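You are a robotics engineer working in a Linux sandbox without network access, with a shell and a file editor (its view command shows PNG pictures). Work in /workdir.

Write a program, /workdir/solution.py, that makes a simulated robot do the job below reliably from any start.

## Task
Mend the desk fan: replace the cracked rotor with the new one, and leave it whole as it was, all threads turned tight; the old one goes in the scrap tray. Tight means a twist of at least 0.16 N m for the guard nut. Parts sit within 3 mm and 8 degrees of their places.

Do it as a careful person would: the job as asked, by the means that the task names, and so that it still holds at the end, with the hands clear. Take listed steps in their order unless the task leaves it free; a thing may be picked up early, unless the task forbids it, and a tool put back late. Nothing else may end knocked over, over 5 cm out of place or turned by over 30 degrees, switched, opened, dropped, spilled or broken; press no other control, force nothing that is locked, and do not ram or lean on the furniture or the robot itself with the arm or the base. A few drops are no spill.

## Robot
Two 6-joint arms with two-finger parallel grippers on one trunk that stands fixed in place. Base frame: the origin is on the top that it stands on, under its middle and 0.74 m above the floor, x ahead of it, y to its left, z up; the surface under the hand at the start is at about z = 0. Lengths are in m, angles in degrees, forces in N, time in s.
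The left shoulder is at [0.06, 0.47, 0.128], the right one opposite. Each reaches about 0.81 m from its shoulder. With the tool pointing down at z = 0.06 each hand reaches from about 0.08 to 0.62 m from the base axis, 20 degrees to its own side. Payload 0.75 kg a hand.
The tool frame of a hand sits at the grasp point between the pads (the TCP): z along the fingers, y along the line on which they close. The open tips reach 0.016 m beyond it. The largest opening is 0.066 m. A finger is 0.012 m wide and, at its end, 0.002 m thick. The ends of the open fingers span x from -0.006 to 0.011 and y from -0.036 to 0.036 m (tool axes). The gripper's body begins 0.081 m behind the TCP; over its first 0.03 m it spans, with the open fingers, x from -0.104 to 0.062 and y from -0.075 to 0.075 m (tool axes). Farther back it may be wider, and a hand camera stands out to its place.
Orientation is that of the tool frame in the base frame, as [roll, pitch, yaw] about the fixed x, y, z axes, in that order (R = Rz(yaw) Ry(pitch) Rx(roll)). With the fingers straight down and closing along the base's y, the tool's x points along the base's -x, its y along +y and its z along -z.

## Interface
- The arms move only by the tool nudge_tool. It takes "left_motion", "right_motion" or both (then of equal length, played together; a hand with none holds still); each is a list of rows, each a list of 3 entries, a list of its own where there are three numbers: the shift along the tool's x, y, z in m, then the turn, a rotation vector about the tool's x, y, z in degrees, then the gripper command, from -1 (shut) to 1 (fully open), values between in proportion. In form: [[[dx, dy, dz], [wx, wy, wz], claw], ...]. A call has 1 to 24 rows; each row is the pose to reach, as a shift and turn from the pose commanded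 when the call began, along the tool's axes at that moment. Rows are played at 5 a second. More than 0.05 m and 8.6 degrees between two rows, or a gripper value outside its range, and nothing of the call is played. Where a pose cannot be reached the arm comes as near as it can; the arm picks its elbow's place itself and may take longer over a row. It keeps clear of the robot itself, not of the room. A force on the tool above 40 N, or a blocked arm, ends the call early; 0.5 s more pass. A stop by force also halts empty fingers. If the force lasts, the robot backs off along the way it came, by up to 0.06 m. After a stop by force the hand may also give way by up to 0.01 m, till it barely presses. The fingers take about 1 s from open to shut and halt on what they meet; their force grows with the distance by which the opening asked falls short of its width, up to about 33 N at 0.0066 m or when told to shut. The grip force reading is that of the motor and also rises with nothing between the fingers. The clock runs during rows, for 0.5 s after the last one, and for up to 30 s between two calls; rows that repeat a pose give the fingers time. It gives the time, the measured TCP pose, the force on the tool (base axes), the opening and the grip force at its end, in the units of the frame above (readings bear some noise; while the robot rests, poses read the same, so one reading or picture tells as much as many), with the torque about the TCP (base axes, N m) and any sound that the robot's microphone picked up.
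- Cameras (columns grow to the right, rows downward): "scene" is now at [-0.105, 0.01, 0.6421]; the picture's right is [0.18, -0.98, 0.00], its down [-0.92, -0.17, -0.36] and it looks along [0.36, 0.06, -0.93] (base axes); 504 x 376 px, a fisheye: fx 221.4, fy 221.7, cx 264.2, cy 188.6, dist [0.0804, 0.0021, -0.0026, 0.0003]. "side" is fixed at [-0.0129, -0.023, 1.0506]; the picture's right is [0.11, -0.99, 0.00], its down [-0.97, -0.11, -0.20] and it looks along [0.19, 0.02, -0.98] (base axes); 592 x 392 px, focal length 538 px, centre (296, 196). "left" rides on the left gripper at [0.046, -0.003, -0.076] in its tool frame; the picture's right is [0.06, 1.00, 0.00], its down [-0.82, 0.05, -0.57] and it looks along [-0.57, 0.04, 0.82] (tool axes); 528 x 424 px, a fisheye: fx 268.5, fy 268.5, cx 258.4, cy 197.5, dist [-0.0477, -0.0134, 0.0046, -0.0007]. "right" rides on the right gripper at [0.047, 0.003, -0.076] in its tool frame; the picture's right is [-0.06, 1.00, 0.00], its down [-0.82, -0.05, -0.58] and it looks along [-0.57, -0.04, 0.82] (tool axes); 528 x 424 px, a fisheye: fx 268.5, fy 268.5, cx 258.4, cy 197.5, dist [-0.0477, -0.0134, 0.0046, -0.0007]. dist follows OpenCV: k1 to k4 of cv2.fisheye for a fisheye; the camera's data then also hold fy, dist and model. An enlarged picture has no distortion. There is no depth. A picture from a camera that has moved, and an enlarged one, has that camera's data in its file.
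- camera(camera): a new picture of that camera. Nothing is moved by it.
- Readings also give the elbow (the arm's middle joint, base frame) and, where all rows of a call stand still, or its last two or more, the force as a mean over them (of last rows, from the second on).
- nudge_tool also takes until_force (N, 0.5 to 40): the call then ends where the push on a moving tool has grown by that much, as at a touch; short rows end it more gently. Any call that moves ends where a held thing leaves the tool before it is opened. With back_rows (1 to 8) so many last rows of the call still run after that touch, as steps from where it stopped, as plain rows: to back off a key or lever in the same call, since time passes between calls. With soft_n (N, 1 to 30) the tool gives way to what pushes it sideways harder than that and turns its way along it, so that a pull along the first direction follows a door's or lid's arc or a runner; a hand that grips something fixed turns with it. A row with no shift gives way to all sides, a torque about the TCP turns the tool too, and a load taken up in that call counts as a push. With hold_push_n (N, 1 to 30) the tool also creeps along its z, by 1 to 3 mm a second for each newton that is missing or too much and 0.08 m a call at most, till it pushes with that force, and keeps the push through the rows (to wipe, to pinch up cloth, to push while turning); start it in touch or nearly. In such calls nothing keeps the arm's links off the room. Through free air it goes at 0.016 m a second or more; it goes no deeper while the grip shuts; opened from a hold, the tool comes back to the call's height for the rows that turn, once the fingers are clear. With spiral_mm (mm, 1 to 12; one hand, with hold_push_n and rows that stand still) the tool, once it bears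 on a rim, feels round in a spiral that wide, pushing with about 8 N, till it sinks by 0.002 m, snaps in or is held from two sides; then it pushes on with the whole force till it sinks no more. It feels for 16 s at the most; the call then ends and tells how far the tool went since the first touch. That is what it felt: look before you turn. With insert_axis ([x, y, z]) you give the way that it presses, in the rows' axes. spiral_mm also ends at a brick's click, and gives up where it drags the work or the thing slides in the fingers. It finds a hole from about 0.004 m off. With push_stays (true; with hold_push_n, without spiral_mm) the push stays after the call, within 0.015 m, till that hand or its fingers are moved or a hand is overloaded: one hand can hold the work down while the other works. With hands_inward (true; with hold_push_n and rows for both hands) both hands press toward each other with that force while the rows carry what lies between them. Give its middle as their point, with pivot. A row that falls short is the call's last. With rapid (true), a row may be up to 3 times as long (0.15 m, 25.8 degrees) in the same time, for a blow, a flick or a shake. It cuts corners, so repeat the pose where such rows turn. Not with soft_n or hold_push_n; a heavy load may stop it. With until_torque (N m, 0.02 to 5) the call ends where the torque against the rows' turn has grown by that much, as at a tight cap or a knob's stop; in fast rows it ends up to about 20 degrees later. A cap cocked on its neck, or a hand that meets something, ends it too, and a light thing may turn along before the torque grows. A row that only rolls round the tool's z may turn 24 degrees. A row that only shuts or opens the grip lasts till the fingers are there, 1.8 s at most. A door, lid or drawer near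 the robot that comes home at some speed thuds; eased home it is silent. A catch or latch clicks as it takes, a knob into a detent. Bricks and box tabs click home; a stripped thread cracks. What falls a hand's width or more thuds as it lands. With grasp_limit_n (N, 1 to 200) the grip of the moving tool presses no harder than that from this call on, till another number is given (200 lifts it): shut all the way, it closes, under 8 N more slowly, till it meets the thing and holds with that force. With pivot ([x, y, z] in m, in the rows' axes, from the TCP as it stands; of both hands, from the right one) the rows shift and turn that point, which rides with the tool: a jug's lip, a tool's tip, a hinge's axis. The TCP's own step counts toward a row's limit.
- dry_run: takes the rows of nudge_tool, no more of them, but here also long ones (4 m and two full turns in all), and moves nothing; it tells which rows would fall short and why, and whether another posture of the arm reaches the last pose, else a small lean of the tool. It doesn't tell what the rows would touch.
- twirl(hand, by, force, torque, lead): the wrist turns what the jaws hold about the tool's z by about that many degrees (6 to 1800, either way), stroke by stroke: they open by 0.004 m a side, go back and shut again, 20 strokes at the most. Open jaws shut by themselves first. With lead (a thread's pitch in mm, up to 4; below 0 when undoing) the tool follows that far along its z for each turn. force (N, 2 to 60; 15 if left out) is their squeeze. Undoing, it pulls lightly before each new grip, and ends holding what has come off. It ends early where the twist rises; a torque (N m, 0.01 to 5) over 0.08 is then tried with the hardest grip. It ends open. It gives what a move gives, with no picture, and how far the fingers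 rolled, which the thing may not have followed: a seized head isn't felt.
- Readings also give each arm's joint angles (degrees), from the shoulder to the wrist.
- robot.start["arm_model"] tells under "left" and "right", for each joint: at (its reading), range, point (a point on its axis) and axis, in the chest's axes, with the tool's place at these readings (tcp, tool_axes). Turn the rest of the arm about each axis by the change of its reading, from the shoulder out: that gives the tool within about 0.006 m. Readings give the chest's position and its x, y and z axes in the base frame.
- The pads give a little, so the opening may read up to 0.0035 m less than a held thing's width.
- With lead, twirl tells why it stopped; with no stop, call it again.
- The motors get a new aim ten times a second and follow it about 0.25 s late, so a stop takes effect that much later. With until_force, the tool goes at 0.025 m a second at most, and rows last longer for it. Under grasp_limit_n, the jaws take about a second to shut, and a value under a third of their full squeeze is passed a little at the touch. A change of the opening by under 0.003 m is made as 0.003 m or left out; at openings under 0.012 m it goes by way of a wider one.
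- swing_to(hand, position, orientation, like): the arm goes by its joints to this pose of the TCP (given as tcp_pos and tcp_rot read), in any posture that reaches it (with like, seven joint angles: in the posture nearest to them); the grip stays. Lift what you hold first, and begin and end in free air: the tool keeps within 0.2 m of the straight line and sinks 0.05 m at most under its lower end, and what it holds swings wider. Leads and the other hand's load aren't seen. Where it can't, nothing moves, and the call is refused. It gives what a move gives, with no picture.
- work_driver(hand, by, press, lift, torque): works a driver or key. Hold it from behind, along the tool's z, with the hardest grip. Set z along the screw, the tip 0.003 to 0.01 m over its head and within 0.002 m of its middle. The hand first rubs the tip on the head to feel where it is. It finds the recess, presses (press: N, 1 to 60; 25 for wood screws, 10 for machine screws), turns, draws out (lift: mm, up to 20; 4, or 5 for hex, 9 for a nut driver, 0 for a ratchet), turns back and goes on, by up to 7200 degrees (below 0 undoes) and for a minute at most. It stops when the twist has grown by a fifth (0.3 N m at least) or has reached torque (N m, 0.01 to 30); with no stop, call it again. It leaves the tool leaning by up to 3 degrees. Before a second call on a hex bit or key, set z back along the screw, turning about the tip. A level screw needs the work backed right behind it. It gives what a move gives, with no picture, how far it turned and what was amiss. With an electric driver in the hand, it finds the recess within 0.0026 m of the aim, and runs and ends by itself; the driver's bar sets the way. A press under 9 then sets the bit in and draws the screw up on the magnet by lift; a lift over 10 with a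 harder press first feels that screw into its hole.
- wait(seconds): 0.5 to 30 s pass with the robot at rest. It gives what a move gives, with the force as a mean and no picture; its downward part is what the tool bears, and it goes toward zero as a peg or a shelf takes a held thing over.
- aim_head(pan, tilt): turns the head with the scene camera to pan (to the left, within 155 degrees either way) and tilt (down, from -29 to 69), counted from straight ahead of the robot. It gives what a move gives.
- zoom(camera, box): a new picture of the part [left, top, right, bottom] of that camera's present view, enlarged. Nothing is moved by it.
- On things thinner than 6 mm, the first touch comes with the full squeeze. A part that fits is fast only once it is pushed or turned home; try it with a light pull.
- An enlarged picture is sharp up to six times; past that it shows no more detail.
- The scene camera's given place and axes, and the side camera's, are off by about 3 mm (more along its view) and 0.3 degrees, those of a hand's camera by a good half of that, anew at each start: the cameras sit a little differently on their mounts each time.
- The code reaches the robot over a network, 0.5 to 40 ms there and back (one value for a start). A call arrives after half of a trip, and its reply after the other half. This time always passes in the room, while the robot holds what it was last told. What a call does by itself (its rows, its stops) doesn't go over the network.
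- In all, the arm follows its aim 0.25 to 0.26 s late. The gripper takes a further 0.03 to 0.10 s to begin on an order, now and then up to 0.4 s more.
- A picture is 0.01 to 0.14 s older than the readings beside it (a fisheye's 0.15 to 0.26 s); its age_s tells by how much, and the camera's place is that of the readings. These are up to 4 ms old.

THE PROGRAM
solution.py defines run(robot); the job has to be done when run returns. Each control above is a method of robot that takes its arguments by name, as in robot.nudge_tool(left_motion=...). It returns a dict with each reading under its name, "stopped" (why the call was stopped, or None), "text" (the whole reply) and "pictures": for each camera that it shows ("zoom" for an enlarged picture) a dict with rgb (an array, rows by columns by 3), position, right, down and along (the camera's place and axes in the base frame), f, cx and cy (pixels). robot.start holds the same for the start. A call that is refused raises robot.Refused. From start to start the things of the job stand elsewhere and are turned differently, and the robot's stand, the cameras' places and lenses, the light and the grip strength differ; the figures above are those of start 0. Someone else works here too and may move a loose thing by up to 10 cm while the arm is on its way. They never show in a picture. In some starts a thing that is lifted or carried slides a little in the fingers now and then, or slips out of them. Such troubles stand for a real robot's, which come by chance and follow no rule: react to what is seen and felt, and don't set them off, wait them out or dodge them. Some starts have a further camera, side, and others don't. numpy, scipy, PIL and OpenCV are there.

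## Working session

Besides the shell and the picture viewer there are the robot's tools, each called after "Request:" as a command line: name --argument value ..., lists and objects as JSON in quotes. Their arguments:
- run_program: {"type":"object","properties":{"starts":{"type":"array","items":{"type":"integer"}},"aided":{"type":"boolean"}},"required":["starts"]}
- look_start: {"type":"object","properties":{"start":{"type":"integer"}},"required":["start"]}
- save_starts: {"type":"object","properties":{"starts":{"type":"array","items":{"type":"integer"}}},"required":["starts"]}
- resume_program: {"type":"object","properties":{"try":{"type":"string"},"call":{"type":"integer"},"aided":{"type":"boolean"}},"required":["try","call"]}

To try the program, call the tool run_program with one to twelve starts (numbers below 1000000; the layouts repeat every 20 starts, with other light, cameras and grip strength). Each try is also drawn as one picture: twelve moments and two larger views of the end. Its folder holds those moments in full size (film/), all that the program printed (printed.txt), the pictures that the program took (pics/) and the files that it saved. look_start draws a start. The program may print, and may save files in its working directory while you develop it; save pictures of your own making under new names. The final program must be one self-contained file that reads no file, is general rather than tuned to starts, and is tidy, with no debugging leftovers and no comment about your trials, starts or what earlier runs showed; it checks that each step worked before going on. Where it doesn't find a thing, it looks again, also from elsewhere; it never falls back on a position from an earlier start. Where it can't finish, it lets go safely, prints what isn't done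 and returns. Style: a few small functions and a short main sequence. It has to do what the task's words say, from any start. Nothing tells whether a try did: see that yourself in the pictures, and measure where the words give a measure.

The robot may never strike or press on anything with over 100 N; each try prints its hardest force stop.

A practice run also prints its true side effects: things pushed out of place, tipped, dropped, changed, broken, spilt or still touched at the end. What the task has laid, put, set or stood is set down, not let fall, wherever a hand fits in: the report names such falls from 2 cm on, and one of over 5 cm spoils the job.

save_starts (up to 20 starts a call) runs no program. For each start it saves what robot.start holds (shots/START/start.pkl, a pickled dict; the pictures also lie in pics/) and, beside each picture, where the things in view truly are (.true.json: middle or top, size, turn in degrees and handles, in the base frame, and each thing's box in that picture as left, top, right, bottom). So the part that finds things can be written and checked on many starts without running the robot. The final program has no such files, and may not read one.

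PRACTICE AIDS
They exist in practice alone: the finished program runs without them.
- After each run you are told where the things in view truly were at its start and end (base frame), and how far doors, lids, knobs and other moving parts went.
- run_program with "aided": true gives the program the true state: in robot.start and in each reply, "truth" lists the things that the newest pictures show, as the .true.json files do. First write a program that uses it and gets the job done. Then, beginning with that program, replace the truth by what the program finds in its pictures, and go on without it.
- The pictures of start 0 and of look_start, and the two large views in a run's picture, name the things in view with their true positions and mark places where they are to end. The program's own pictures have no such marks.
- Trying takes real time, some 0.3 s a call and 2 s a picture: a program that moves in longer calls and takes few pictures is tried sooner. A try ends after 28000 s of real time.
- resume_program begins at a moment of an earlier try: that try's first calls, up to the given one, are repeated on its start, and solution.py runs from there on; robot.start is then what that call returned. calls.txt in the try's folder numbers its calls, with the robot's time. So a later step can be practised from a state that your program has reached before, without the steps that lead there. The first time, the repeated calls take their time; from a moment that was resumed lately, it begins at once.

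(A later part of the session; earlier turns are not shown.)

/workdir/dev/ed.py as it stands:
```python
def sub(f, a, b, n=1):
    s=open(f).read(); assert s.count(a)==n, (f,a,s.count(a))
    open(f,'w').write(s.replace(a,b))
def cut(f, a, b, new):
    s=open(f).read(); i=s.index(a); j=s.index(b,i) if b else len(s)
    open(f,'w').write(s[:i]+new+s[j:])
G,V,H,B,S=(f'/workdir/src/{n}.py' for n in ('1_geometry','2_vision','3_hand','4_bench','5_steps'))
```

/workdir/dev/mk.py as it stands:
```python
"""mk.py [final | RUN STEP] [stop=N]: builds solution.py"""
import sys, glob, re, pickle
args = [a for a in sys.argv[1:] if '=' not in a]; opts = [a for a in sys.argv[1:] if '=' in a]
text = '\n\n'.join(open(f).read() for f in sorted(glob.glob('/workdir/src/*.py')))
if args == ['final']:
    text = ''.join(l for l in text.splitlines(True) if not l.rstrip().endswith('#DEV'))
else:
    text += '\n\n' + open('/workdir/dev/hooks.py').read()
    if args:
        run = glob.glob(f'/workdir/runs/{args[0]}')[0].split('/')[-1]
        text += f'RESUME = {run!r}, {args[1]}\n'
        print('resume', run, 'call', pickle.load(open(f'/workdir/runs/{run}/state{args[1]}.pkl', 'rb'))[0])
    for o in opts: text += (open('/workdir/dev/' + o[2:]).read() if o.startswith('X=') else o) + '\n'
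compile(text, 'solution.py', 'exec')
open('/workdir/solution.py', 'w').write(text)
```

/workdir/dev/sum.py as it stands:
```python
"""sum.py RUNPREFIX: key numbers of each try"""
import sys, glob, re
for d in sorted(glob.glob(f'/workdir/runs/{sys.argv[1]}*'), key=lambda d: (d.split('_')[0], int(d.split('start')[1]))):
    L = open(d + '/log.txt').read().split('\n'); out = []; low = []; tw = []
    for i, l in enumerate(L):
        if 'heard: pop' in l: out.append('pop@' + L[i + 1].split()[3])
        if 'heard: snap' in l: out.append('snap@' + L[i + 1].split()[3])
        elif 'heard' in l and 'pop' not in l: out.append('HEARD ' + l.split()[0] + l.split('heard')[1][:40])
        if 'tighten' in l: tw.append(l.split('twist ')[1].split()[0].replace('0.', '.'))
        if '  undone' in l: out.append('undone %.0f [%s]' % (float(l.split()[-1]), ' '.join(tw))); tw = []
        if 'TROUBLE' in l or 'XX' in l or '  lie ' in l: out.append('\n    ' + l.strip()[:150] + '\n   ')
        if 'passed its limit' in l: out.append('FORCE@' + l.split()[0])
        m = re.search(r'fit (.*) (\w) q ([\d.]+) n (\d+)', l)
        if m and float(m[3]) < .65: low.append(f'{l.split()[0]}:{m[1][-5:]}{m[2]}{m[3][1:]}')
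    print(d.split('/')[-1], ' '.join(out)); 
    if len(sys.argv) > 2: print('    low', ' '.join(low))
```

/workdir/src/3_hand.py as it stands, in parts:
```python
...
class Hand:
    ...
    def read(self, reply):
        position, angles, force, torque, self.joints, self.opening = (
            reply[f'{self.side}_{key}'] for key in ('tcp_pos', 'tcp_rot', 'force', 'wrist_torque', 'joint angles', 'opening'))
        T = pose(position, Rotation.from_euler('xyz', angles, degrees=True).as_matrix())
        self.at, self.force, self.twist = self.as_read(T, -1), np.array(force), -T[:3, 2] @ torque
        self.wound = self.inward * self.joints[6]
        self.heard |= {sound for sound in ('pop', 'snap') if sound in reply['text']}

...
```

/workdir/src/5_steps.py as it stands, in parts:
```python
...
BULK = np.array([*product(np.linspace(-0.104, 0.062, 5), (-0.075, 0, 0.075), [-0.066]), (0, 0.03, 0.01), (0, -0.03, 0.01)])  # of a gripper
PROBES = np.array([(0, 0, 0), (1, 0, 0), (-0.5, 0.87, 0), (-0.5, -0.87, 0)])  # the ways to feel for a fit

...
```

```bash
cd /workdir && python3 dev/sum.py 058; grep -n -B22 -A6 "hand is blocked" runs/058_start84/log.txt | cut -c1-220; grep -n -B12 "is not where it was" runs/058_start84/log.txt | cut -c1-220;  grep -n -B12 -A3 "TROUBLE.*out of reach" runs/058_start88/log.txt | cut -c1-260
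```

```text
058_start84 pop@17 
    383  542 XX drop new rotor [349.7 -37.5 152.8]
    
    389  552 XX lies [('rotor', [0.342, -0.037, 0.079], 0)]
    
    389  552 TROUBLE fitting the new rotor dropped for practice
    snap@9 
    547  762 XX flipped [([0.374, 0.182, 0.008], 0), ([0.126, -0.145, 0.013], 90)]
    
    567  794 TROUBLE doing up the right nut the right hand is blocked
    
    583  814   lie 1 [121.7 -146.2 13.0] ('right', 33, 10)
    
    621  871   lie 0 [215.9 -231.9 0.0] ('right', 0, 0)
    
    626  881 TROUBLE doing up the right nut the nut is not where it was
    
    641  898   lie 0 [181.4 -145.9 0.0] ('right', 0, 0)
    undone -1 [.12 .34] 
    794 1137 XX flipped [([0.429, 0.312, 0.013], 90)]
    
    799 1138   lie 1 [428.8 318.0 13.0] ('left', 33, 10)
    
    843 1198   lie 0 [409.6 217.0 0.0] ('left', 0, 0)
    undone -5 [.06 .32]
058_start88 
    217  338 XX drop nut [306.7 166.8 324.9]
    HEARD 218: thud'] 
    224  351 XX lies []
    
    224  351 TROUBLE taking the left nut off dropped for practice
    
    258  386 XX shifted guard [39.0 184.0 0.0] [21.8 251.8 0.0]
    pop@23 snap@9 
    488  696   lie 0 [71.1 -178.6 0.0] ('right', 0, 0)
    undone 7 [.24 .28] 
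    614  904   lie 2 [315.7 105.8 5.0] ('left', 33, 100)
    
    633  932 XX shifted nut [36.0 184.0 0.0] [-28.3 251.3 0.0]
    
    635  942 TROUBLE doing up the left nut a pose is out of reach
    
    673  989   lie 1 [447.4 375.3 13.0] ('left', 33, 10)
    
    690 1014 XX shifted nut [36.0 184.0 0.0] [-30.9 147.9 0.0]
    
    717 1054   lie 0 [-25.7 150.3 0.0] ('left', 0, 0)
    undone 15 [.22 .28]
058_start89 
    96  159 XX drop nut [362.5 -95.5 169.1]
    HEARD 97: thud'] 
    103  172 XX lies [('d nut', [0.265, 0.07, 0.106], 0), ('d nut', [0.361, -0.123, 0.008], 0)]
    
    103  172 TROUBLE taking the right nut off dropped for practice
    
    216  346 XX shifted nut [138.0 136.0 0.0] [79.3 154.3 0.0]
    pop@17 snap@9 
    483  707   lie 0 [364.1 -120.4 0.0] ('right', 33, 0)
    
    524  764   lie 0 [137.5 -139.6 0.0] ('right', 0, 0)
    undone 1 [.21 .25 .24 .25 .26 .31] 
    679 1016 XX flipped [([0.426, 0.454, 0.013], 90)]
    
    726 1083 XX flipped []
    
    731 1084   lie 2 [52.2 180.8 5.0] ('left', 33, 100)
    
    772 1143   lie 1 [145.5 114.0 13.0] ('left', 0, 43)
    
    811 1196   lie 0 [56.4 191.4 0.0] ('left', 0, 0)
    undone 5 [.25 .40]
058_start91 
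    211  332 XX shifted nut [9.0 187.0 0.0] [8.3 248.9 0.0]
    pop@20 snap@9 
    439  649 XX drop guard [233.2 -16.7 165.2]
    
    446  661 XX lies [('guard', [0.231, -0.01, 0.104], 0), ('d nut', [0.003, 0.249, 0.008], 0), ('d nut', [0.245, -0.235, 0.008], 0)]
    
    446  661 TROUBLE fitting the guard dropped for practice
    
    544  788   lie 0 [244.0 -234.2 0.0] ('right', 0, 0)
    undone 15 [.12 .14 .15 .17 .20 .18 .16 .24 .21 .18 .22 .31] 
    672  988   lie 0 [4.2 250.3 0.0] ('left', 0, 0)
    undone 8 [.24 .31]
280- 520  720   settle 4 [-0.7 0.1 -0.4 -0.1 -0.0 0.4] bias [2.1 1.4 1.0 0.0 -0.2 0.1]
281- 521  720   fit nut r q 0.75 n 64 d [-2.6 0.8 0.2 0.0 -0.0 -0.0] sd [0.1 0.1 0.7 0.1 0.1 0.1] at [321.0 -258.2 -0.9] y-90 t0.0 TRUE [326.0 -261.0 8.0] y-100.0 t0
282- 524  727   settle 3 [0.7 0.5 1.0 0.3 -0.1 -0.4] bias [0.7 0.5 0.7 0.1 -0.1 -0.2]
283- 528  731   fit nut r q 0.72 n 47 d [-0.9 0.9 -0.6 -0.0 -0.0 -0.0] sd [0.2 0.2 0.6 0.1 0.1 0.1] at [325.7 -252.3 21.5] y-90 t4.1 TRUE [332.0 -256.0 31.0] y-99.0 t4
284- 531  740   fit nut r q 1.00 n 46 d [0.5 0.2 -0.0 0.0 -0.0 0.0] sd [0.5 0.3 0.2 0.1 0.1 0.1] at [137.5 -133.0 45.9] y32 t0.2 TRUE [130.0 -146.0 42.0] y38.0 t77
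285- 532  742   settle 1 [-0.1 0.4 -1.0 -0.2 0.2 0.1] bias [0.6 0.8 -0.1 -0.1 0.0 -0.1]
286- 533  743     sink [4.0] [124.6 -141.0 35.7] [-1.1  0.1  5.9]
287- 534  744     sink [4.2] [124.0 -142.1 31.5] [-1.  -3.6  7.6]
288- 535  744     sink [-0.1] [124.0 -142.0 31.6] [ 2.7 -8.1 12.3]
289- 536  745     sink [1.7] [123.3 -140.3 29.9] [ -1.8 -10.   17.7]
290- 536  745   down [-0.8 -0.9 15.1 -1.3 -0.2 0.5] [ -1.8 -10.   17.7]
291- 543  752     true [('k fan', [0.345, -0.037, 0.053], -73.0, 0), ('d nut', [0.126, -0.145, 0.013], 115.0, 90)]
292- 547  762 XX flipped [([0.374, 0.182, 0.008], 0), ([0.126, -0.145, 0.013], 90)]
293- 550  763   fit nut S q 0.34 n 64 d [-4.5 -4.9 -0.5 -0.0 -0.0 0.0] sd [1.4 0.9 3.8 0.1 0.1 0.1] at [121.5 -147.9 -0.5] y-90 t0.0 TRUE [126.0 -145.0 13.0] y115.0 t90
294- 550  763   fit nut S q 0.84 n 68 d [-4.3 -3.0 1.3 -0.0 0.0 23.9] sd [1.2 0.8 3.4 0.1 0.1 1.0] at [121.7 -146.0 14.3] y-66 t0.0 TRUE [126.0 -145.0 13.0] y115.0 t90
295- 550  763   fit nut S q 0.34 n 64 d [-2.7 -6.0 -0.3 -0.0 -0.0 0.0] sd [1.4 0.9 3.8 0.1 0.1 0.1] at [123.3 -149.0 4.7] y-90 t0.0 TRUE [126.0 -145.0 13.0] y115.0 t90
296- 554  766   free ahead 0.486
297- 554  766   spot [222.0 -227.0 0.0] margin 0.011
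298- 558  775   fit nut r q 0.83 n 71 d [6.1 -1.2 0.2 0.0 -0.0 8.3] sd [0.1 0.2 1.6 0.1 0.1 0.9] at [127.8 -147.2 13.2] y-58 t0.0 TRUE [126.0 -145.0 13.0] y115.0 t90
299- 560  781   settle 2 [0.2 -1.3 1.1 -0.0 0.1 -0.0] bias [1.3 1.5 0.8 0.3 -0.1 -0.1]
300- 561  781   fit nut r q 0.88 n 72 d [1.9 -2.3 -0.1 -0.0 0.0 -0.4] sd [0.1 0.2 1.1 0.1 0.1 0.6] at [129.7 -149.5 13.1] y-58 t0.0 TRUE [126.0 -145.0 13.0] y115.0 t90
301- 567  794   settle 5 [-3.1 0.4 -12.5 -0.1 0.6 1.3] bias [2.3 -5.6 -3.0 -2.0 1.1 -0.0]
302: 567  794 TROUBLE doing up the right nut the right hand is blocked
303- 580  810   fit fan S q 0.91 n 246 d [8.0 3.7 1.1 0.1 0.1 -0.6] sd [0.5 0.1 0.6 0.1 0.1 0.2] at [351.5 -31.4 100.1] y-73 t0.2 TRUE [353.0 -32.0 53.0] y-74.0 t0
304- 580  810   fit fan S q 0.38 n 256 d [9.1 7.4 7.5 -2.3 0.0 -7.0] sd [1.1 0.2 1.5 0.3 0.3 0.4] at [352.7 -27.8 106.5] y-80 t2.3 TRUE [353.0 -32.0 53.0] y-74.0 t0
305- 583  814   fit nut S q 0.33 n 64 d [-4.4 -5.0 -0.4 0.0 -0.0 0.0] sd [1.4 0.9 3.8 0.1 0.1 0.1] at [121.6 -148.0 -0.4] y-90 t0.0 TRUE [126.0 -145.0 13.0] y115.0 t90
306- 583  814   fit nut S q 0.84 n 69 d [-4.3 -3.2 1.5 -0.0 0.0 26.2] sd [1.2 0.8 3.4 0.1 0.1 1.0] at [121.7 -146.2 14.5] y-64 t0.0 TRUE [126.0 -145.0 13.0] y115.0 t90
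307- 583  814   fit nut S q 0.33 n 64 d [-2.7 -6.0 -0.3 -0.0 -0.0 0.0] sd [1.4 0.9 3.8 0.1 0.1 0.1] at [123.3 -149.0 4.7] y-90 t0.0 TRUE [126.0 -145.0 13.0] y115.0 t90
308- 583  814   lie 1 [121.7 -146.2 13.0] ('right', 33, 10)
322- 608  856     sink [4.6] [220.0 -224.3 29.3] [-0.9  1.4  6.8]
323- 609  856     sink [2.6] [220.3 -224.1 26.7] [-2.2  0.1 10.2]
324- 610  857     sink [0.1] [220.3 -224.0 26.6] [-7.9 -7.6 24.6]
325- 610  857   down [-2.1 -2.0 2.3 -0.9 0.8 -0.0] [-7.9 -7.6 24.6]
326- 616  863     true [('k fan', [0.353, -0.032, 0.053], -74.0, 0), ('d nut', [0.219, -0.233, 0.008], -159.0, 0)]
327- 621  871   fit nut S q 1.00 n 64 d [-3.1 -1.9 3.1 -0.0 -0.0 -0.0] sd [1.5 1.1 3.0 0.1 0.1 0.1] at [215.9 -231.9 3.1] y-90 t0.0 TRUE [219.0 -233.0 8.0] y-159.0 t0
328- 621  871   fit nut S q 0.48 n 64 d [-1.6 -2.2 0.5 -0.0 0.0 12.1] sd [1.9 1.4 3.7 0.1 0.1 2.1] at [217.4 -232.2 13.5] y-78 t0.0 TRUE [219.0 -233.0 8.0] y-159.0 t0
329- 621  871   fit nut S q 0.78 n 64 d [-1.0 -3.5 3.8 -0.0 -0.0 -0.0] sd [1.5 1.1 3.1 0.1 0.1 0.1] at [218.0 -233.5 8.8] y-90 t0.0 TRUE [219.0 -233.0 8.0] y-159.0 t0
330- 621  871   lie 0 [215.9 -231.9 0.0] ('right', 0, 0)
331- 624  878   fit nut r q 1.00 n 64 d [9.5 -1.6 -1.4 0.0 -0.0 -0.0] sd [0.3 0.3 1.1 0.1 0.1 0.1] at [225.4 -233.5 -1.4] y-90 t0.0 TRUE [219.0 -233.0 8.0] y-159.0 t0
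332- 625  881   settle 1 [1.0 -0.9 -0.7 -0.0 -0.1 -0.3] bias [0.3 0.0 0.3 0.0 0.0 -0.1]
333- 626  881   fit nut r q 0.00 n 64 d [0.0 0.0 0.0 0.0 0.0 0.0] sd [6.0 6.0 4.0 0.1 0.1 0.1] at [225.4 -233.5 -1.4] y-90 t0.0 TRUE [185.0 -146.0 8.0] y-152.0 t0
334: 626  881 TROUBLE doing up the right nut the nut is not where it was
331- 614  904   fit nut S q 0.45 n 78 d [-3.3 -3.5 0.5 0.0 -0.0 59.3] sd [2.4 0.7 3.7 0.1 0.1 2.3] at [311.7 105.5 13.5] y-31 t0.0 
332- 614  904   fit nut S q 0.67 n 64 d [0.7 -3.2 1.1 0.0 -0.0 -0.0] sd [2.4 0.7 3.6 0.1 0.1 0.1] at [315.7 105.8 6.1] y-90 t0.0 
333- 614  904   lie 2 [315.7 105.8 5.0] ('left', 33, 100)
334- 618  908   free ahead 0.417
335- 618  908   spot [36.0 184.0 0.0] margin 0.007
336- 622  916   fit nut l q 0.78 n 64 d [2.2 2.5 2.2 -0.0 0.0 -0.0] sd [0.1 0.1 1.0 0.1 0.1 0.1] at [317.9 108.2 7.2] y-90 t0.0 
337- 624  920   settle 2 [0.9 -0.7 1.7 -0.2 -0.3 0.1] bias [1.5 -0.8 2.4 -0.4 -0.2 0.0]
338- 625  920   fit nut l q 0.81 n 64 d [0.0 -1.7 1.1 -0.0 0.0 -0.0] sd [0.1 0.1 0.7 0.1 0.1 0.1] at [317.9 106.5 8.2] y-90 t0.0 
339- 629  929   settle 4 [-0.3 0.1 1.2 -0.0 -0.1 -0.0] bias [1.1 -2.0 3.6 -0.3 -0.3 0.2]
340- 633  932   fit nut l q 0.67 n 45 d [-0.0 0.3 -0.3 -0.0 -0.0 -0.0] sd [0.1 0.2 0.7 0.1 0.1 0.1] at [320.4 102.5 29.5] y-90 t2.8 TRUE [319.0 98.0 30.0] y-2.0 t177
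341- 633  932 XX shifted nut [36.0 184.0 0.0] [-28.3 251.3 0.0]
342- 635  942   !! nudge_tool ["left hand out of reach, approached as far as the arm can: row 18 (row 18: the arm would meet the robot's body; short by 0.005 m and 1.0 degrees)"]
343: 635  942 TROUBLE doing up the left nut a pose is out of reach
344- 645  959   free ahead 0.423
345- 645  959   spot [39.0 184.0 0.0] margin 0.007
346- 645  959   spot [456.0 367.0 0.0] margin 0.011
```

```bash
cd /workdir && cat > /tmp/ed3.py <<'EOF'
exec(open('/workdir/dev/ed.py').read())
cut(S, "BULK = ", "PROBES =", '''# Points on the outside of a gripper: on its body, and on the open fingers.
BULK = np.array([*product(np.linspace(-0.115, 0.062, 5), (-0.075, 0, 0.075), (-0.066, -0.13)), (0, 0.03, 0.01), (0, -0.03, 0.01)])
''')
EOF
python3 /tmp/ed3.py && python3 dev/mk.py X=x_drop.py FLIP=0.3 "DROP_PARTS=range(8)" DROPS=2 SHIFT=0.3
```

```text
(no output)
```

Request:
run_program --starts '[92,93,94,95,96]' --aided true

```text
start 92: the program ran to its end; ended at 780 s after 571 calls; force stops 0; side effects: df worn was dropped, not set down; picture: runs/059_start92/film.png
truly, at the start (base frame, m): desk fan middle [0.282, -0.047, 0.053], turned -74.0 degrees; fan guard middle [0.282, -0.047, 0.104], turned -74.0 degrees; new rotor middle [0.276, -0.275, 0.014], turned 128.0 degrees; guard nut middle [0.257, 0.039, 0.106], turned -74.0 degrees; guard nut middle [0.307, -0.133, 0.106], turned -74.0 degrees; cracked rotor middle [0.281, -0.049, 0.078], turned -74.0 degrees; scrap tray top [0.193, 0.225, 0.004], turned -80.0 degrees; leaflet middle [0.52, 0.004, 0.133], turned -91.0 degrees; scrap tray middle [0.193, 0.225, 0.015], turned -80.0 degrees
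truly, at the end (base frame, m): desk fan middle [0.281, -0.042, 0.053], turned -67.0 degrees; fan guard middle [0.1, -0.183, 0.009], turned -7.0 degrees; new rotor middle [0.276, -0.275, 0.014], turned 128.0 degrees; guard nut middle [0.027, 0.133, 0.013], turned 15.0 degrees; guard nut middle [0.382, -0.364, 0.008], turned -116.0 degrees; cracked rotor middle [0.169, 0.045, 0.014], turned 113.0 degrees; scrap tray top [0.193, 0.225, 0.004], turned -80.0 degrees; scrap tray middle [0.193, 0.225, 0.015], turned -80.0 degrees
Trouble in taking the left nut off: dropped for practice
Trouble in scrapping the cracked rotor: dropped for practice
Trouble in scrapping the cracked rotor: the cracked rotor is not to be seen
Trouble in scrapping the cracked rotor: the cracked rotor is not to be seen
Trouble in scrapping the cracked rotor: the cracked rotor is not to be seen
Trouble in scrapping the cracked rotor: the cracked rotor is not to be seen
Not done: scrapping the cracked rotor, fitting the new rotor, fitting the guard, doing up the right nut, doing up the left nut, leaving the fan in its place

start 93: the program ran to its end; ended at 1258 s after 837 calls; force stops 0; side effects: none; picture: runs/059_start93/film.png
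truly, at the start (base frame, m): desk fan middle [0.315, -0.054, 0.053], turned -105.0 degrees; fan guard middle [0.315, -0.054, 0.104], turned -105.0 degrees; new rotor middle [0.146, -0.257, 0.014], turned -1.0 degrees; guard nut middle [0.338, 0.033, 0.106], turned -105.0 degrees; guard nut middle [0.292, -0.141, 0.106], turned -105.0 degrees; cracked rotor middle [0.313, -0.056, 0.078], turned -105.0 degrees; scrap tray top [0.29, 0.213, 0.004], turned -99.0 degrees; scrap tray middle [0.29, 0.213, 0.015], turned -99.0 degrees; leaflet middle [0.562, -0.047, 0.133], turned -90.0 degrees
truly, at the end (base frame, m): desk fan middle [0.325, -0.055, 0.053], turned -103.0 degrees; fan guard middle [0.326, -0.054, 0.104], turned -103.0 degrees; new rotor middle [0.326, -0.057, 0.078], turned -15.0 degrees; guard nut middle [0.346, 0.033, 0.107], turned -152.0 degrees; guard nut middle [0.304, -0.143, 0.107], turned 39.0 degrees; cracked rotor middle [0.289, 0.21, 0.018], turned -46.0 degrees; scrap tray top [0.29, 0.213, 0.004], turned -99.0 degrees; scrap tray middle [0.29, 0.213, 0.015], turned -99.0 degrees
Trouble in taking the left nut off: dropped for practice
The fan is mended.

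start 94: the program ran to its end; ended at 1419 s after 941 calls; force stops 0; side effects: none; picture: runs/059_start94/film.png
truly, at the start (base frame, m): desk fan middle [0.367, 0.022, 0.053], turned -110.0 degrees; fan guard middle [0.367, 0.022, 0.104], turned -110.0 degrees; new rotor middle [0.346, -0.275, 0.014], turned -13.0 degrees; guard nut middle [0.398, 0.106, 0.106], turned -110.0 degrees; guard nut middle [0.337, -0.063, 0.106], turned -110.0 degrees; cracked rotor middle [0.365, 0.02, 0.078], turned -110.0 degrees; scrap tray top [0.346, 0.262, 0.004], turned -91.0 degrees; scrap tray middle [0.346, 0.262, 0.015], turned -91.0 degrees; leaflet middle [0.622, 0.042, 0.133], turned -90.0 degrees
truly, at the end (base frame, m): desk fan middle [0.351, 0.024, 0.053], turned -99.0 degrees; fan guard middle [0.351, 0.024, 0.104], turned -100.0 degrees; new rotor middle [0.353, 0.023, 0.078], turned 18.0 degrees; guard nut middle [0.366, 0.113, 0.107], turned -45.0 degrees; guard nut middle [0.337, -0.064, 0.106], turned 127.0 degrees; cracked rotor middle [0.35, 0.26, 0.018], turned -33.0 degrees; scrap tray top [0.347, 0.262, 0.004], turned -91.0 degrees; scrap tray middle [0.347, 0.262, 0.015], turned -91.0 degrees
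Trouble in taking the right nut off: dropped for practice
Trouble in doing up the right nut: dropped for practice
The fan is mended.

start 95: the program ran to its end; ended at 389 s after 298 calls; force stops 0; side effects: df nut on the floor; picture: runs/059_start95/film.png
truly, at the start (base frame, m): desk fan middle [0.303, -0.092, 0.053], turned -102.0 degrees; fan guard middle [0.303, -0.092, 0.104], turned -102.0 degrees; new rotor middle [0.198, -0.312, 0.014], turned -120.0 degrees; guard nut middle [0.322, -0.004, 0.106], turned -102.0 degrees; guard nut middle [0.284, -0.18, 0.106], turned -102.0 degrees; cracked rotor middle [0.301, -0.094, 0.078], turned -102.0 degrees; scrap tray top [0.211, 0.193, 0.004], turned -122.0 degrees; leaflet middle [0.572, -0.091, 0.133], turned -82.0 degrees; scrap tray middle [0.211, 0.193, 0.015], turned -122.0 degrees
truly, at the end (base frame, m): desk fan middle [0.308, -0.084, 0.053], turned -97.0 degrees; fan guard middle [0.308, -0.084, 0.104], turned -97.0 degrees; new rotor middle [0.198, -0.312, 0.014], turned -120.0 degrees; guard nut middle [0.318, 0.006, 0.106], turned -97.0 degrees; guard nut middle [0.733, -0.534, -0.732], turned 96.0 degrees; cracked rotor middle [0.306, -0.085, 0.078], turned -97.0 degrees; scrap tray top [0.211, 0.193, 0.004], turned -122.0 degrees; scrap tray middle [0.211, 0.193, 0.015], turned -122.0 degrees; leaflet middle [0.572, -0.091, 0.133], turned -82.0 degrees
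Trouble in taking the right nut off: dropped for practice
Trouble in taking the right nut off: the nut is not to be seen
Trouble in taking the right nut off: the nut is not to be seen
Trouble in taking the right nut off: the nut is not to be seen
Trouble in taking the right nut off: the nut is not to be seen
Not done: taking the right nut off, taking the left nut off, taking the guard off, scrapping the cracked rotor, fitting the new rotor, fitting the guard, doing up the right nut, doing up the left nut, leaving the fan in its place

start 96: the program ran to its end; ended at 1467 s after 987 calls; force stops 0; side effects: df worn was dropped, not set down; picture: runs/059_start96/film.png
truly, at the start (base frame, m): desk fan middle [0.345, 0.054, 0.053], turned -59.0 degrees; fan guard middle [0.345, 0.054, 0.104], turned -59.0 degrees; new rotor middle [0.367, -0.19, 0.014], turned -82.0 degrees; guard nut middle [0.298, 0.131, 0.106], turned -59.0 degrees; guard nut middle [0.391, -0.023, 0.106], turned -59.0 degrees; cracked rotor middle [0.344, 0.052, 0.078], turned -59.0 degrees; scrap tray top [0.32, 0.318, 0.004], turned -80.0 degrees; scrap tray middle [0.32, 0.318, 0.015], turned -80.0 degrees; leaflet middle [0.614, 0.083, 0.133], turned -87.0 degrees
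truly, at the end (base frame, m): desk fan middle [0.34, 0.039, 0.053], turned -68.0 degrees; fan guard middle [0.339, 0.038, 0.104], turned -68.0 degrees; new rotor middle [0.339, 0.037, 0.078], turned -70.0 degrees; guard nut middle [0.305, 0.123, 0.106], turned 82.0 degrees; guard nut middle [0.374, -0.044, 0.107], turned 162.0 degrees; cracked rotor middle [0.315, 0.313, 0.018], turned -21.0 degrees; scrap tray top [0.32, 0.318, 0.004], turned -80.0 degrees; scrap tray middle [0.32, 0.318, 0.015], turned -80.0 degrees
Trouble in scrapping the cracked rotor: dropped for practice
Trouble in fitting the guard: dropped for practice
Trouble in doing up the right nut: the nut is not where it was
Trouble in doing up the right nut: the nut is not on its stud
The fan is mended.
```

```bash
cd /workdir && grep -n -A45 "XX drop cracked" runs/059_start92/log.txt | cut -c1-200; grep -n -B14 -A6 "not on its stud" runs/059_start96/log.txt | cut -c1-220
```

```text
158: 325  461 XX drop cracked rotor [232.2 141.5 179.9]
159- 326  462   !! nudge_tool ['heard: thud']
160- 332  473 XX lies [('rotor', [0.169, 0.045, 0.014], 180)]
161- 332  473 TROUBLE scrapping the cracked rotor dropped for practice
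162- 346  490   fit fan S q 0.25 n 246 d [1.2 3.1 1.5 -0.1 0.1 12.6] sd [1.6 0.5 2.3 0.5 0.5 0.4] at [282.4 -38.2 100.5] y-56 t0.1 TRUE [281.0 -42.0 53.0] y-67.0 t0
163- 346  490   fit fan S q 1.00 n 258 d [-0.3 0.8 -2.7 -0.0 -0.1 0.8] sd [0.4 0.1 0.6 0.2 0.2 0.1] at [280.9 -40.5 96.3] y-67 t0.2 TRUE [281.0 -42.0 53.0] y-67.0 t0
164- 349  493   fit scrap tray S q 0.82 n 80 d [-6.3 -4.8 4.4 -0.1 -0.3 9.6] sd [0.4 0.3 0.8 0.4 0.3 0.2] at [188.7 227.2 4.4] y-80 t0.3 TRUE [193.0 225.0 15.0] y-80.0 t0
165- 352  494   fit cracked rotor S q 0.27 n 119 d [-23.3 -0.4 -0.7 -0.3 0.0 12.6] sd [1.5 0.3 2.4 0.8 0.5 0.4] at [257.6 -40.9 72.3] y-55 t0.3 TRUE [169.0 45.0 14.0] y113.0 t180
166- 353  494   fit cracked rotor S q 0.41 n 120 d [-5.0 3.5 4.1 0.1 -0.6 44.3] sd [1.2 0.2 2.5 0.8 0.6 0.9] at [172.0 46.5 4.1] y-46 t0.6 TRUE [169.0 45.0 14.0] y113.0 t180
167- 354  494   fit cracked rotor S q 0.34 n 120 d [-22.1 5.7 0.4 -1.8 -4.8 24.3] sd [1.7 0.3 2.7 0.7 0.5 0.4] at [258.8 -34.8 73.4] y-41 t15.8 TRUE [169.0 45.0 14.0] y113.0 t180
168- 354  494   fit cracked rotor S q 0.44 n 116 d [-20.4 -2.1 13.0 -1.2 -0.6 0.4] sd [1.5 0.2 2.3 0.4 0.4 0.3] at [260.5 -42.5 86.0] y-68 t16.9 TRUE [169.0 45.0 14.0] y113.0 t180
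169- 354  494   fit cracked rotor S q 0.39 n 117 d [-11.0 4.3 0.1 6.1 2.9 17.1] sd [1.9 0.2 3.0 0.4 0.5 0.4] at [269.9 -36.1 73.1] y-50 t17.7 TRUE [169.0 45.0 14.0] y113.0 t180
170- 354  494   fit cracked rotor S q 0.34 n 119 d [-20.5 7.5 -2.3 3.5 -17.9 -33.1] sd [1.3 0.3 2.1 0.9 1.0 0.5] at [260.4 -33.0 70.7] y-105 t18.3 TRUE [169.0 45.0 14.0] y113.0 t180
171- 354  494   fit cracked rotor S q 0.35 n 120 d [-2.1 -11.2 9.8 16.8 -14.9 -55.5] sd [1.1 0.3 1.8 1.3 1.4 0.8] at [278.8 -51.6 82.8] y-126 t23.5 TRUE [169.0 45.0 14.0] y113.0 t180
172- 354  494   fit cracked rotor S q 0.28 n 119 d [4.6 5.0 -6.2 0.1 9.0 -12.8] sd [1.8 0.3 2.6 1.0 1.3 0.5] at [285.4 -35.5 66.8] y-80 t10.4 TRUE [169.0 45.0 14.0] y113.0 t180
173- 355  494   fit cracked rotor S q 0.28 n 120 d [2.2 2.3 -5.8 -5.5 -6.3 35.2] sd [1.1 0.3 2.5 1.0 0.9 1.1] at [179.2 45.3 -5.8] y-54 t11.8 TRUE [169.0 45.0 14.0] y113.0 t180
174- 355  494   fit cracked rotor S q 0.28 n 119 d [5.8 0.8 -0.7 9.4 -6.5 45.4] sd [1.4 0.4 3.1 0.7 0.6 0.6] at [182.8 43.8 -0.7] y-44 t16.1 TRUE [169.0 45.0 14.0] y113.0 t180
175- 355  494   fit cracked rotor S q 0.25 n 117 d [6.5 6.7 -1.6 15.6 6.4 48.3] sd [1.9 0.4 4.2 1.1 0.7 0.7] at [183.5 49.7 -1.6] y-40 t16.5 TRUE [169.0 45.0 14.0] y113.0 t180
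176- 355  494   fit cracked rotor S q 0.31 n 119 d [-4.7 1.9 -0.1 7.5 -21.1 -53.5] sd [1.8 0.4 3.7 1.1 1.1 0.6] at [172.3 44.9 -0.1] y-147 t14.7 TRUE [169.0 45.0 14.0] y113.0 t180
177- 355  494   fit cracked rotor S q 0.31 n 119 d [-4.3 2.0 -1.1 7.3 -2.6 -55.3] sd [1.8 0.4 3.7 1.1 1.1 0.6] at [172.7 45.0 -1.1] y-146 t14.6 TRUE [169.0 45.0 14.0] y113.0 t180
178- 355  494   fit cracked rotor S q 0.32 n 120 d [-5.7 6.2 3.6 32.0 -6.1 -54.8] sd [1.9 0.2 4.3 1.1 1.1 0.8] at [171.3 49.2 3.6] y-150 t39.0 TRUE [169.0 45.0 14.0] y113.0 t180
179- 358  501   fit cracked rotor S q 0.32 n 116 d [-3.8 3.3 0.4 0.5 0.2 -17.1] sd [1.7 0.3 2.5 0.6 0.7 0.4] at [277.1 -37.2 73.4] y-84 t0.6 TRUE [169.0 45.0 14.0] y113.0 t180
180- 359  501   fit cracked rotor S q 0.41 n 119 d [-7.3 5.7 4.2 0.2 -0.7 44.3] sd [1.2 0.3 2.4 0.7 0.6 0.8] at [172.7 48.7 4.2] y-46 t0.7 TRUE [169.0 45.0 14.0] y113.0 t180
181- 360  501   fit cracked rotor S q 0.40 n 119 d [-18.5 -14.4 -6.8 -5.9 -8.6 36.6] sd [1.8 0.2 2.9 0.7 0.7 0.3] at [262.4 -54.9 66.2] y-29 t11.5 TRUE [169.0 45.0 14.0] y113.0 t180
182- 360  501   fit cracked rotor S q 0.51 n 115 d [-15.0 -3.1 6.5 -0.8 -0.4 1.8] sd [1.7 0.2 2.5 0.4 0.4 0.3] at [265.9 -43.6 79.5] y-67 t17.2 TRUE [169.0 45.0 14.0] y113.0 t180
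183- 360  501   fit cracked rotor S q 0.44 n 118 d [-14.3 2.9 4.9 9.4 3.5 30.6] sd [1.7 0.2 2.6 0.4 0.4 0.3] at [266.6 -37.6 77.9] y-36 t16.4 TRUE [169.0 45.0 14.0] y113.0 t180
184- 360  501   fit cracked rotor S q 0.38 n 119 d [-13.2 5.9 0.6 8.0 22.7 49.4] sd [1.7 0.3 2.6 0.5 0.4 0.4] at [267.7 -34.5 73.6] y-15 t16.5 TRUE [169.0 45.0 14.0] y113.0 t180
185- 360  501   fit cracked rotor S q 0.34 n 120 d [-29.9 3.4 5.6 9.7 -3.2 -15.2] sd [1.6 0.2 2.4 0.9 1.5 0.5] at [251.0 -37.1 78.6] y-85 t17.4 TRUE [169.0 45.0 14.0] y113.0 t180
186- 360  501   fit cracked rotor S q 0.30 n 119 d [2.1 9.6 -0.9 2.1 9.3 -2.2] sd [2.3 0.3 3.2 1.3 1.3 0.6] at [283.0 -30.9 72.1] y-70 t12.5 TRUE [169.0 45.0 14.0] y113.0 t180
187- 361  501   fit cracked rotor S q 0.28 n 120 d [0.6 5.8 -6.7 -6.1 -6.7 36.1] sd [1.3 0.4 3.2 1.0 1.0 0.8] at [180.6 48.8 -6.7] y-53 t11.1 TRUE [169.0 45.0 14.0] y113.0 t180
188- 361  501   fit cracked rotor S q 0.29 n 120 d [1.6 -0.4 -1.2 13.4 -12.6 53.9] sd [2.0 0.6 4.3 0.7 0.7 0.4] at [181.6 42.6 -1.2] y-33 t14.7 TRUE [169.0 45.0 14.0] y113.0 t180
189- 361  501   fit cracked rotor S q 0.26 n 117 d [3.6 8.0 0.2 18.6 5.0 50.9] sd [1.9 0.6 4.1 0.8 0.7 0.7] at [183.6 51.0 0.2] y-37 t15.1 TRUE [169.0 45.0 14.0] y113.0 t180
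190- 361  501   fit cracked rotor S q 0.31 n 119 d [-4.9 4.6 -3.3 5.5 9.3 56.9] sd [1.8 0.6 4.0 1.1 1.2 0.6] at [175.1 47.6 -3.3] y-32 t10.5 TRUE [169.0 45.0 14.0] y113.0 t180
191- 361  501   fit cracked rotor S q 0.31 n 118 d [-8.0 4.0 3.1 7.7 0.0 -55.4] sd [1.8 0.5 3.6 1.0 0.9 0.5] at [172.0 47.0 3.1] y-146 t12.3 TRUE [169.0 45.0 14.0] y113.0 t180
192- 361  501   fit cracked rotor S q 0.29 n 119 d [-5.2 4.6 -2.8 -7.3 8.2 -57.8] sd [1.8 0.6 3.7 1.2 0.9 0.6] at [174.8 47.6 -2.8] y-147 t12.1 TRUE [169.0 45.0 14.0] y113.0 t180
193- 364  508   fit cracked rotor S q 0.32 n 120 d [-19.9 -3.8 -5.2 0.5 0.9 10.4] sd [1.4 0.4 2.1 0.6 0.6 0.4] at [261.0 -44.3 67.8] y-57 t1.0 TRUE [169.0 45.0 14.0] y113.0 t180
194- 365  508   fit cracked rotor S q 0.41 n 120 d [-4.1 4.6 3.9 0.1 -0.5 44.5] sd [1.1 0.2 2.2 0.8 0.6 0.7] at [172.9 44.6 3.9] y-45 t0.5 TRUE [169.0 45.0 14.0] y113.0 t180
195- 366  508   fit cracked rotor S q 0.33 n 117 d [-17.3 8.4 -1.4 2.2 -8.9 27.0] sd [3.0 0.7 4.7 0.8 0.5 0.4] at [263.6 -32.1 71.6] y-37 t20.2 TRUE [169.0 45.0 14.0] y113.0 t180
196- 366  508   fit cracked rotor S q 0.42 n 117 d [-14.1 -4.4 2.4 -1.6 -2.6 12.2] sd [2.0 0.6 3.2 0.5 0.4 0.3] at [266.8 -44.8 75.4] y-56 t15.0 TRUE [169.0 45.0 14.0] y113.0 t180
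197- 366  508   fit cracked rotor S q 0.36 n 118 d [-5.5 0.3 -6.7 10.7 3.7 33.2] sd [2.2 0.6 3.3 0.6 0.5 0.4] at [275.4 -40.1 66.3] y-34 t16.1 TRUE [169.0 45.0 14.0] y113.0 t180
198- 366  508   fit cracked rotor S q 0.34 n 120 d [-23.5 8.2 4.9 0.5 17.5 59.6] sd [1.6 0.5 2.4 0.8 0.9 0.4] at [257.4 -32.2 77.9] y-5 t16.7 TRUE [169.0 45.0 14.0] y113.0 t180
199- 366  508   fit cracked rotor S q 0.37 n 120 d [-28.2 4.9 2.6 12.5 -5.9 -37.6] sd [1.8 0.4 2.5 1.1 1.4 0.6] at [252.7 -35.5 75.6] y-107 t17.6 TRUE [169.0 45.0 14.0] y113.0 t180
200- 366  508   fit cracked rotor S q 0.26 n 120 d [5.1 -7.8 -3.9 -11.8 4.9 3.7] sd [3.1 0.7 4.7 1.5 1.5 0.8] at [286.0 -48.3 69.1] y-63 t10.6 TRUE [169.0 45.0 14.0] y113.0 t180
201- 367  508   fit cracked rotor S q 0.31 n 120 d [2.5 3.0 -4.1 -7.2 -6.1 38.6] sd [1.3 0.2 3.0 0.9 1.1 1.2] at [179.5 43.0 -4.1] y-51 t9.9 TRUE [169.0 45.0 14.0] y113.0 t180
202- 367  508   fit cracked rotor S q 0.26 n 120 d [4.0 -2.6 -0.3 11.8 -12.3 52.5] sd [2.1 0.2 4.6 0.7 0.8 0.4] at [181.0 37.4 -0.3] y-35 t13.8 TRUE [169.0 45.0 14.0] y113.0 t180
203- 367  508   fit cracked rotor S q 0.25 n 117 d [7.5 8.0 -2.2 13.2 6.7 47.2] sd [2.1 0.4 4.4 1.0 0.6 0.7] at [184.5 48.0 -2.2] y-41 t17.0 TRUE [169.0 45.0 14.0] y113.0 t180
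346- 658  931     true [('k fan', [0.339, 0.039, 0.053], -68.0, 0), ('d nut', [0.37, -0.044, 0.113], 44.0, 1)]
347- 667  949   fit nut r q 0.95 n 60 d [2.0 0.9 2.2 -0.0 0.0 -0.0] sd [0.3 0.1 0.5 0.1 0.1 0.1] at [377.0 -44.0 105.8] y13 t0.0 TRUE [374.0 -43.0 113.0] y75.0 t3
348- 669  954   settle 2 [0.1 0.6 1.2 0.3 -0.1 0.1] bias [1.3 1.0 4.9 0.5 -0.3 -0.0]
349- 671  960   stroke 280 j7 139.9 twist 0.07 [378.7 -45.5 126.1] 0.0247 [-4.4 -8.7  1.3]
350- 675  967   !! nudge_tool ['heard: thud']
351- 677  968   fit nut r q 0.16 n 55 d [-3.3 3.3 0.1 -0.0 -0.0 0.0] sd [1.3 0.7 3.7 0.1 0.1 0.1] at [375.9 -42.9 104.2] y13 t0.0 TRUE [512.0 -79.0 13.0] y3.0 t90
352- 677  968 TROUBLE doing up the right nut the nut is not where it was
353- 693  988   fit fan S q 0.72 n 300 d [4.4 0.8 -4.8 -0.3 0.2 -3.4] sd [0.5 0.1 0.6 0.2 0.1 0.2] at [347.0 39.1 94.2] y-71 t0.3 TRUE [343.0 40.0 53.0] y-71.0 t0
354- 693  988   fit fan S q 0.40 n 311 d [9.2 1.3 -7.8 -0.3 -0.2 -2.4] sd [1.1 0.2 1.5 0.2 0.3 0.3] at [351.8 39.6 91.2] y-70 t0.4 TRUE [343.0 40.0 53.0] y-71.0 t0
355- 696  998   fit fan r q 0.48 n 187 d [-8.1 0.7 -9.5 2.6 -1.4 -0.3] sd [0.8 0.4 2.4 0.8 0.7 0.4] at [367.7 -45.5 89.5] y-72 t3.0 TRUE [343.0 40.0 53.0] y-71.0 t0
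356- 696  998   tilt right [0.1 -2.6 0.0]
357- 697 1001   settle 1 [-1.5 0.9 -1.3 -0.2 0.0 0.3] bias [0.2 1.7 4.0 0.4 -0.3 0.1]
358- 698 1001   fit fan r q 0.43 n 152 d [5.7 1.9 6.6 -1.8 0.3 1.8] sd [0.4 0.2 1.0 0.4 0.7 0.2] at [371.2 -47.7 96.3] y-70 t1.8 TRUE [343.0 40.0 53.0] y-71.0 t0
359- 699 1001   fit nut r q 0.16 n 64 d [-3.0 1.0 -1.9 -0.0 -0.0 0.0] sd [1.7 0.6 5.0 0.1 0.1 0.1] at [368.2 -46.7 98.8] y-70 t1.8 TRUE [512.0 -79.0 13.0] y3.0 t90
360: 699 1001 TROUBLE doing up the right nut the nut is not on its stud
361- 713 1016   fit fan S q 0.91 n 246 d [-0.7 -0.3 -4.2 -0.3 0.2 -0.1] sd [0.5 0.1 0.6 0.1 0.1 0.2] at [346.3 38.8 94.8] y-71 t0.4 TRUE [343.0 40.0 53.0] y-71.0 t0
362- 713 1016   fit fan S q 0.43 n 256 d [-10.7 -0.1 14.4 -1.0 0.2 -3.0] sd [1.0 0.3 1.3 0.3 0.3 0.4] at [336.3 39.0 113.4] y-74 t1.0 TRUE [343.0 40.0 53.0] y-71.0 t0
363- 716 1019   fit nut S q 0.33 n 66 d [-1.6 -6.8 0.0 -0.0 -0.0 -0.0] sd [3.6 0.5 3.7 0.1 0.1 0.1] at [517.4 -86.8 0.0] y-90 t0.0 TRUE [512.0 -79.0 13.0] y3.0 t90
364- 716 1019   fit nut S q 0.90 n 70 d [-3.9 -4.0 -0.9 0.0 -0.0 90.2] sd [3.5 0.5 3.6 0.1 0.1 1.0] at [515.1 -84.0 12.1] y0 t0.0 TRUE [512.0 -79.0 13.0] y3.0 t90
365- 716 1019   fit nut S q 0.33 n 66 d [2.7 -7.3 0.6 -0.0 -0.0 -0.0] sd [3.6 0.5 3.7 0.1 0.1 0.1] at [521.7 -87.3 5.6] y-90 t0.0 TRUE [512.0 -79.0 13.0] y3.0 t90
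366- 716 1019   lie 1 [515.1 -84.0 13.0] ('right', 33, 10)
```

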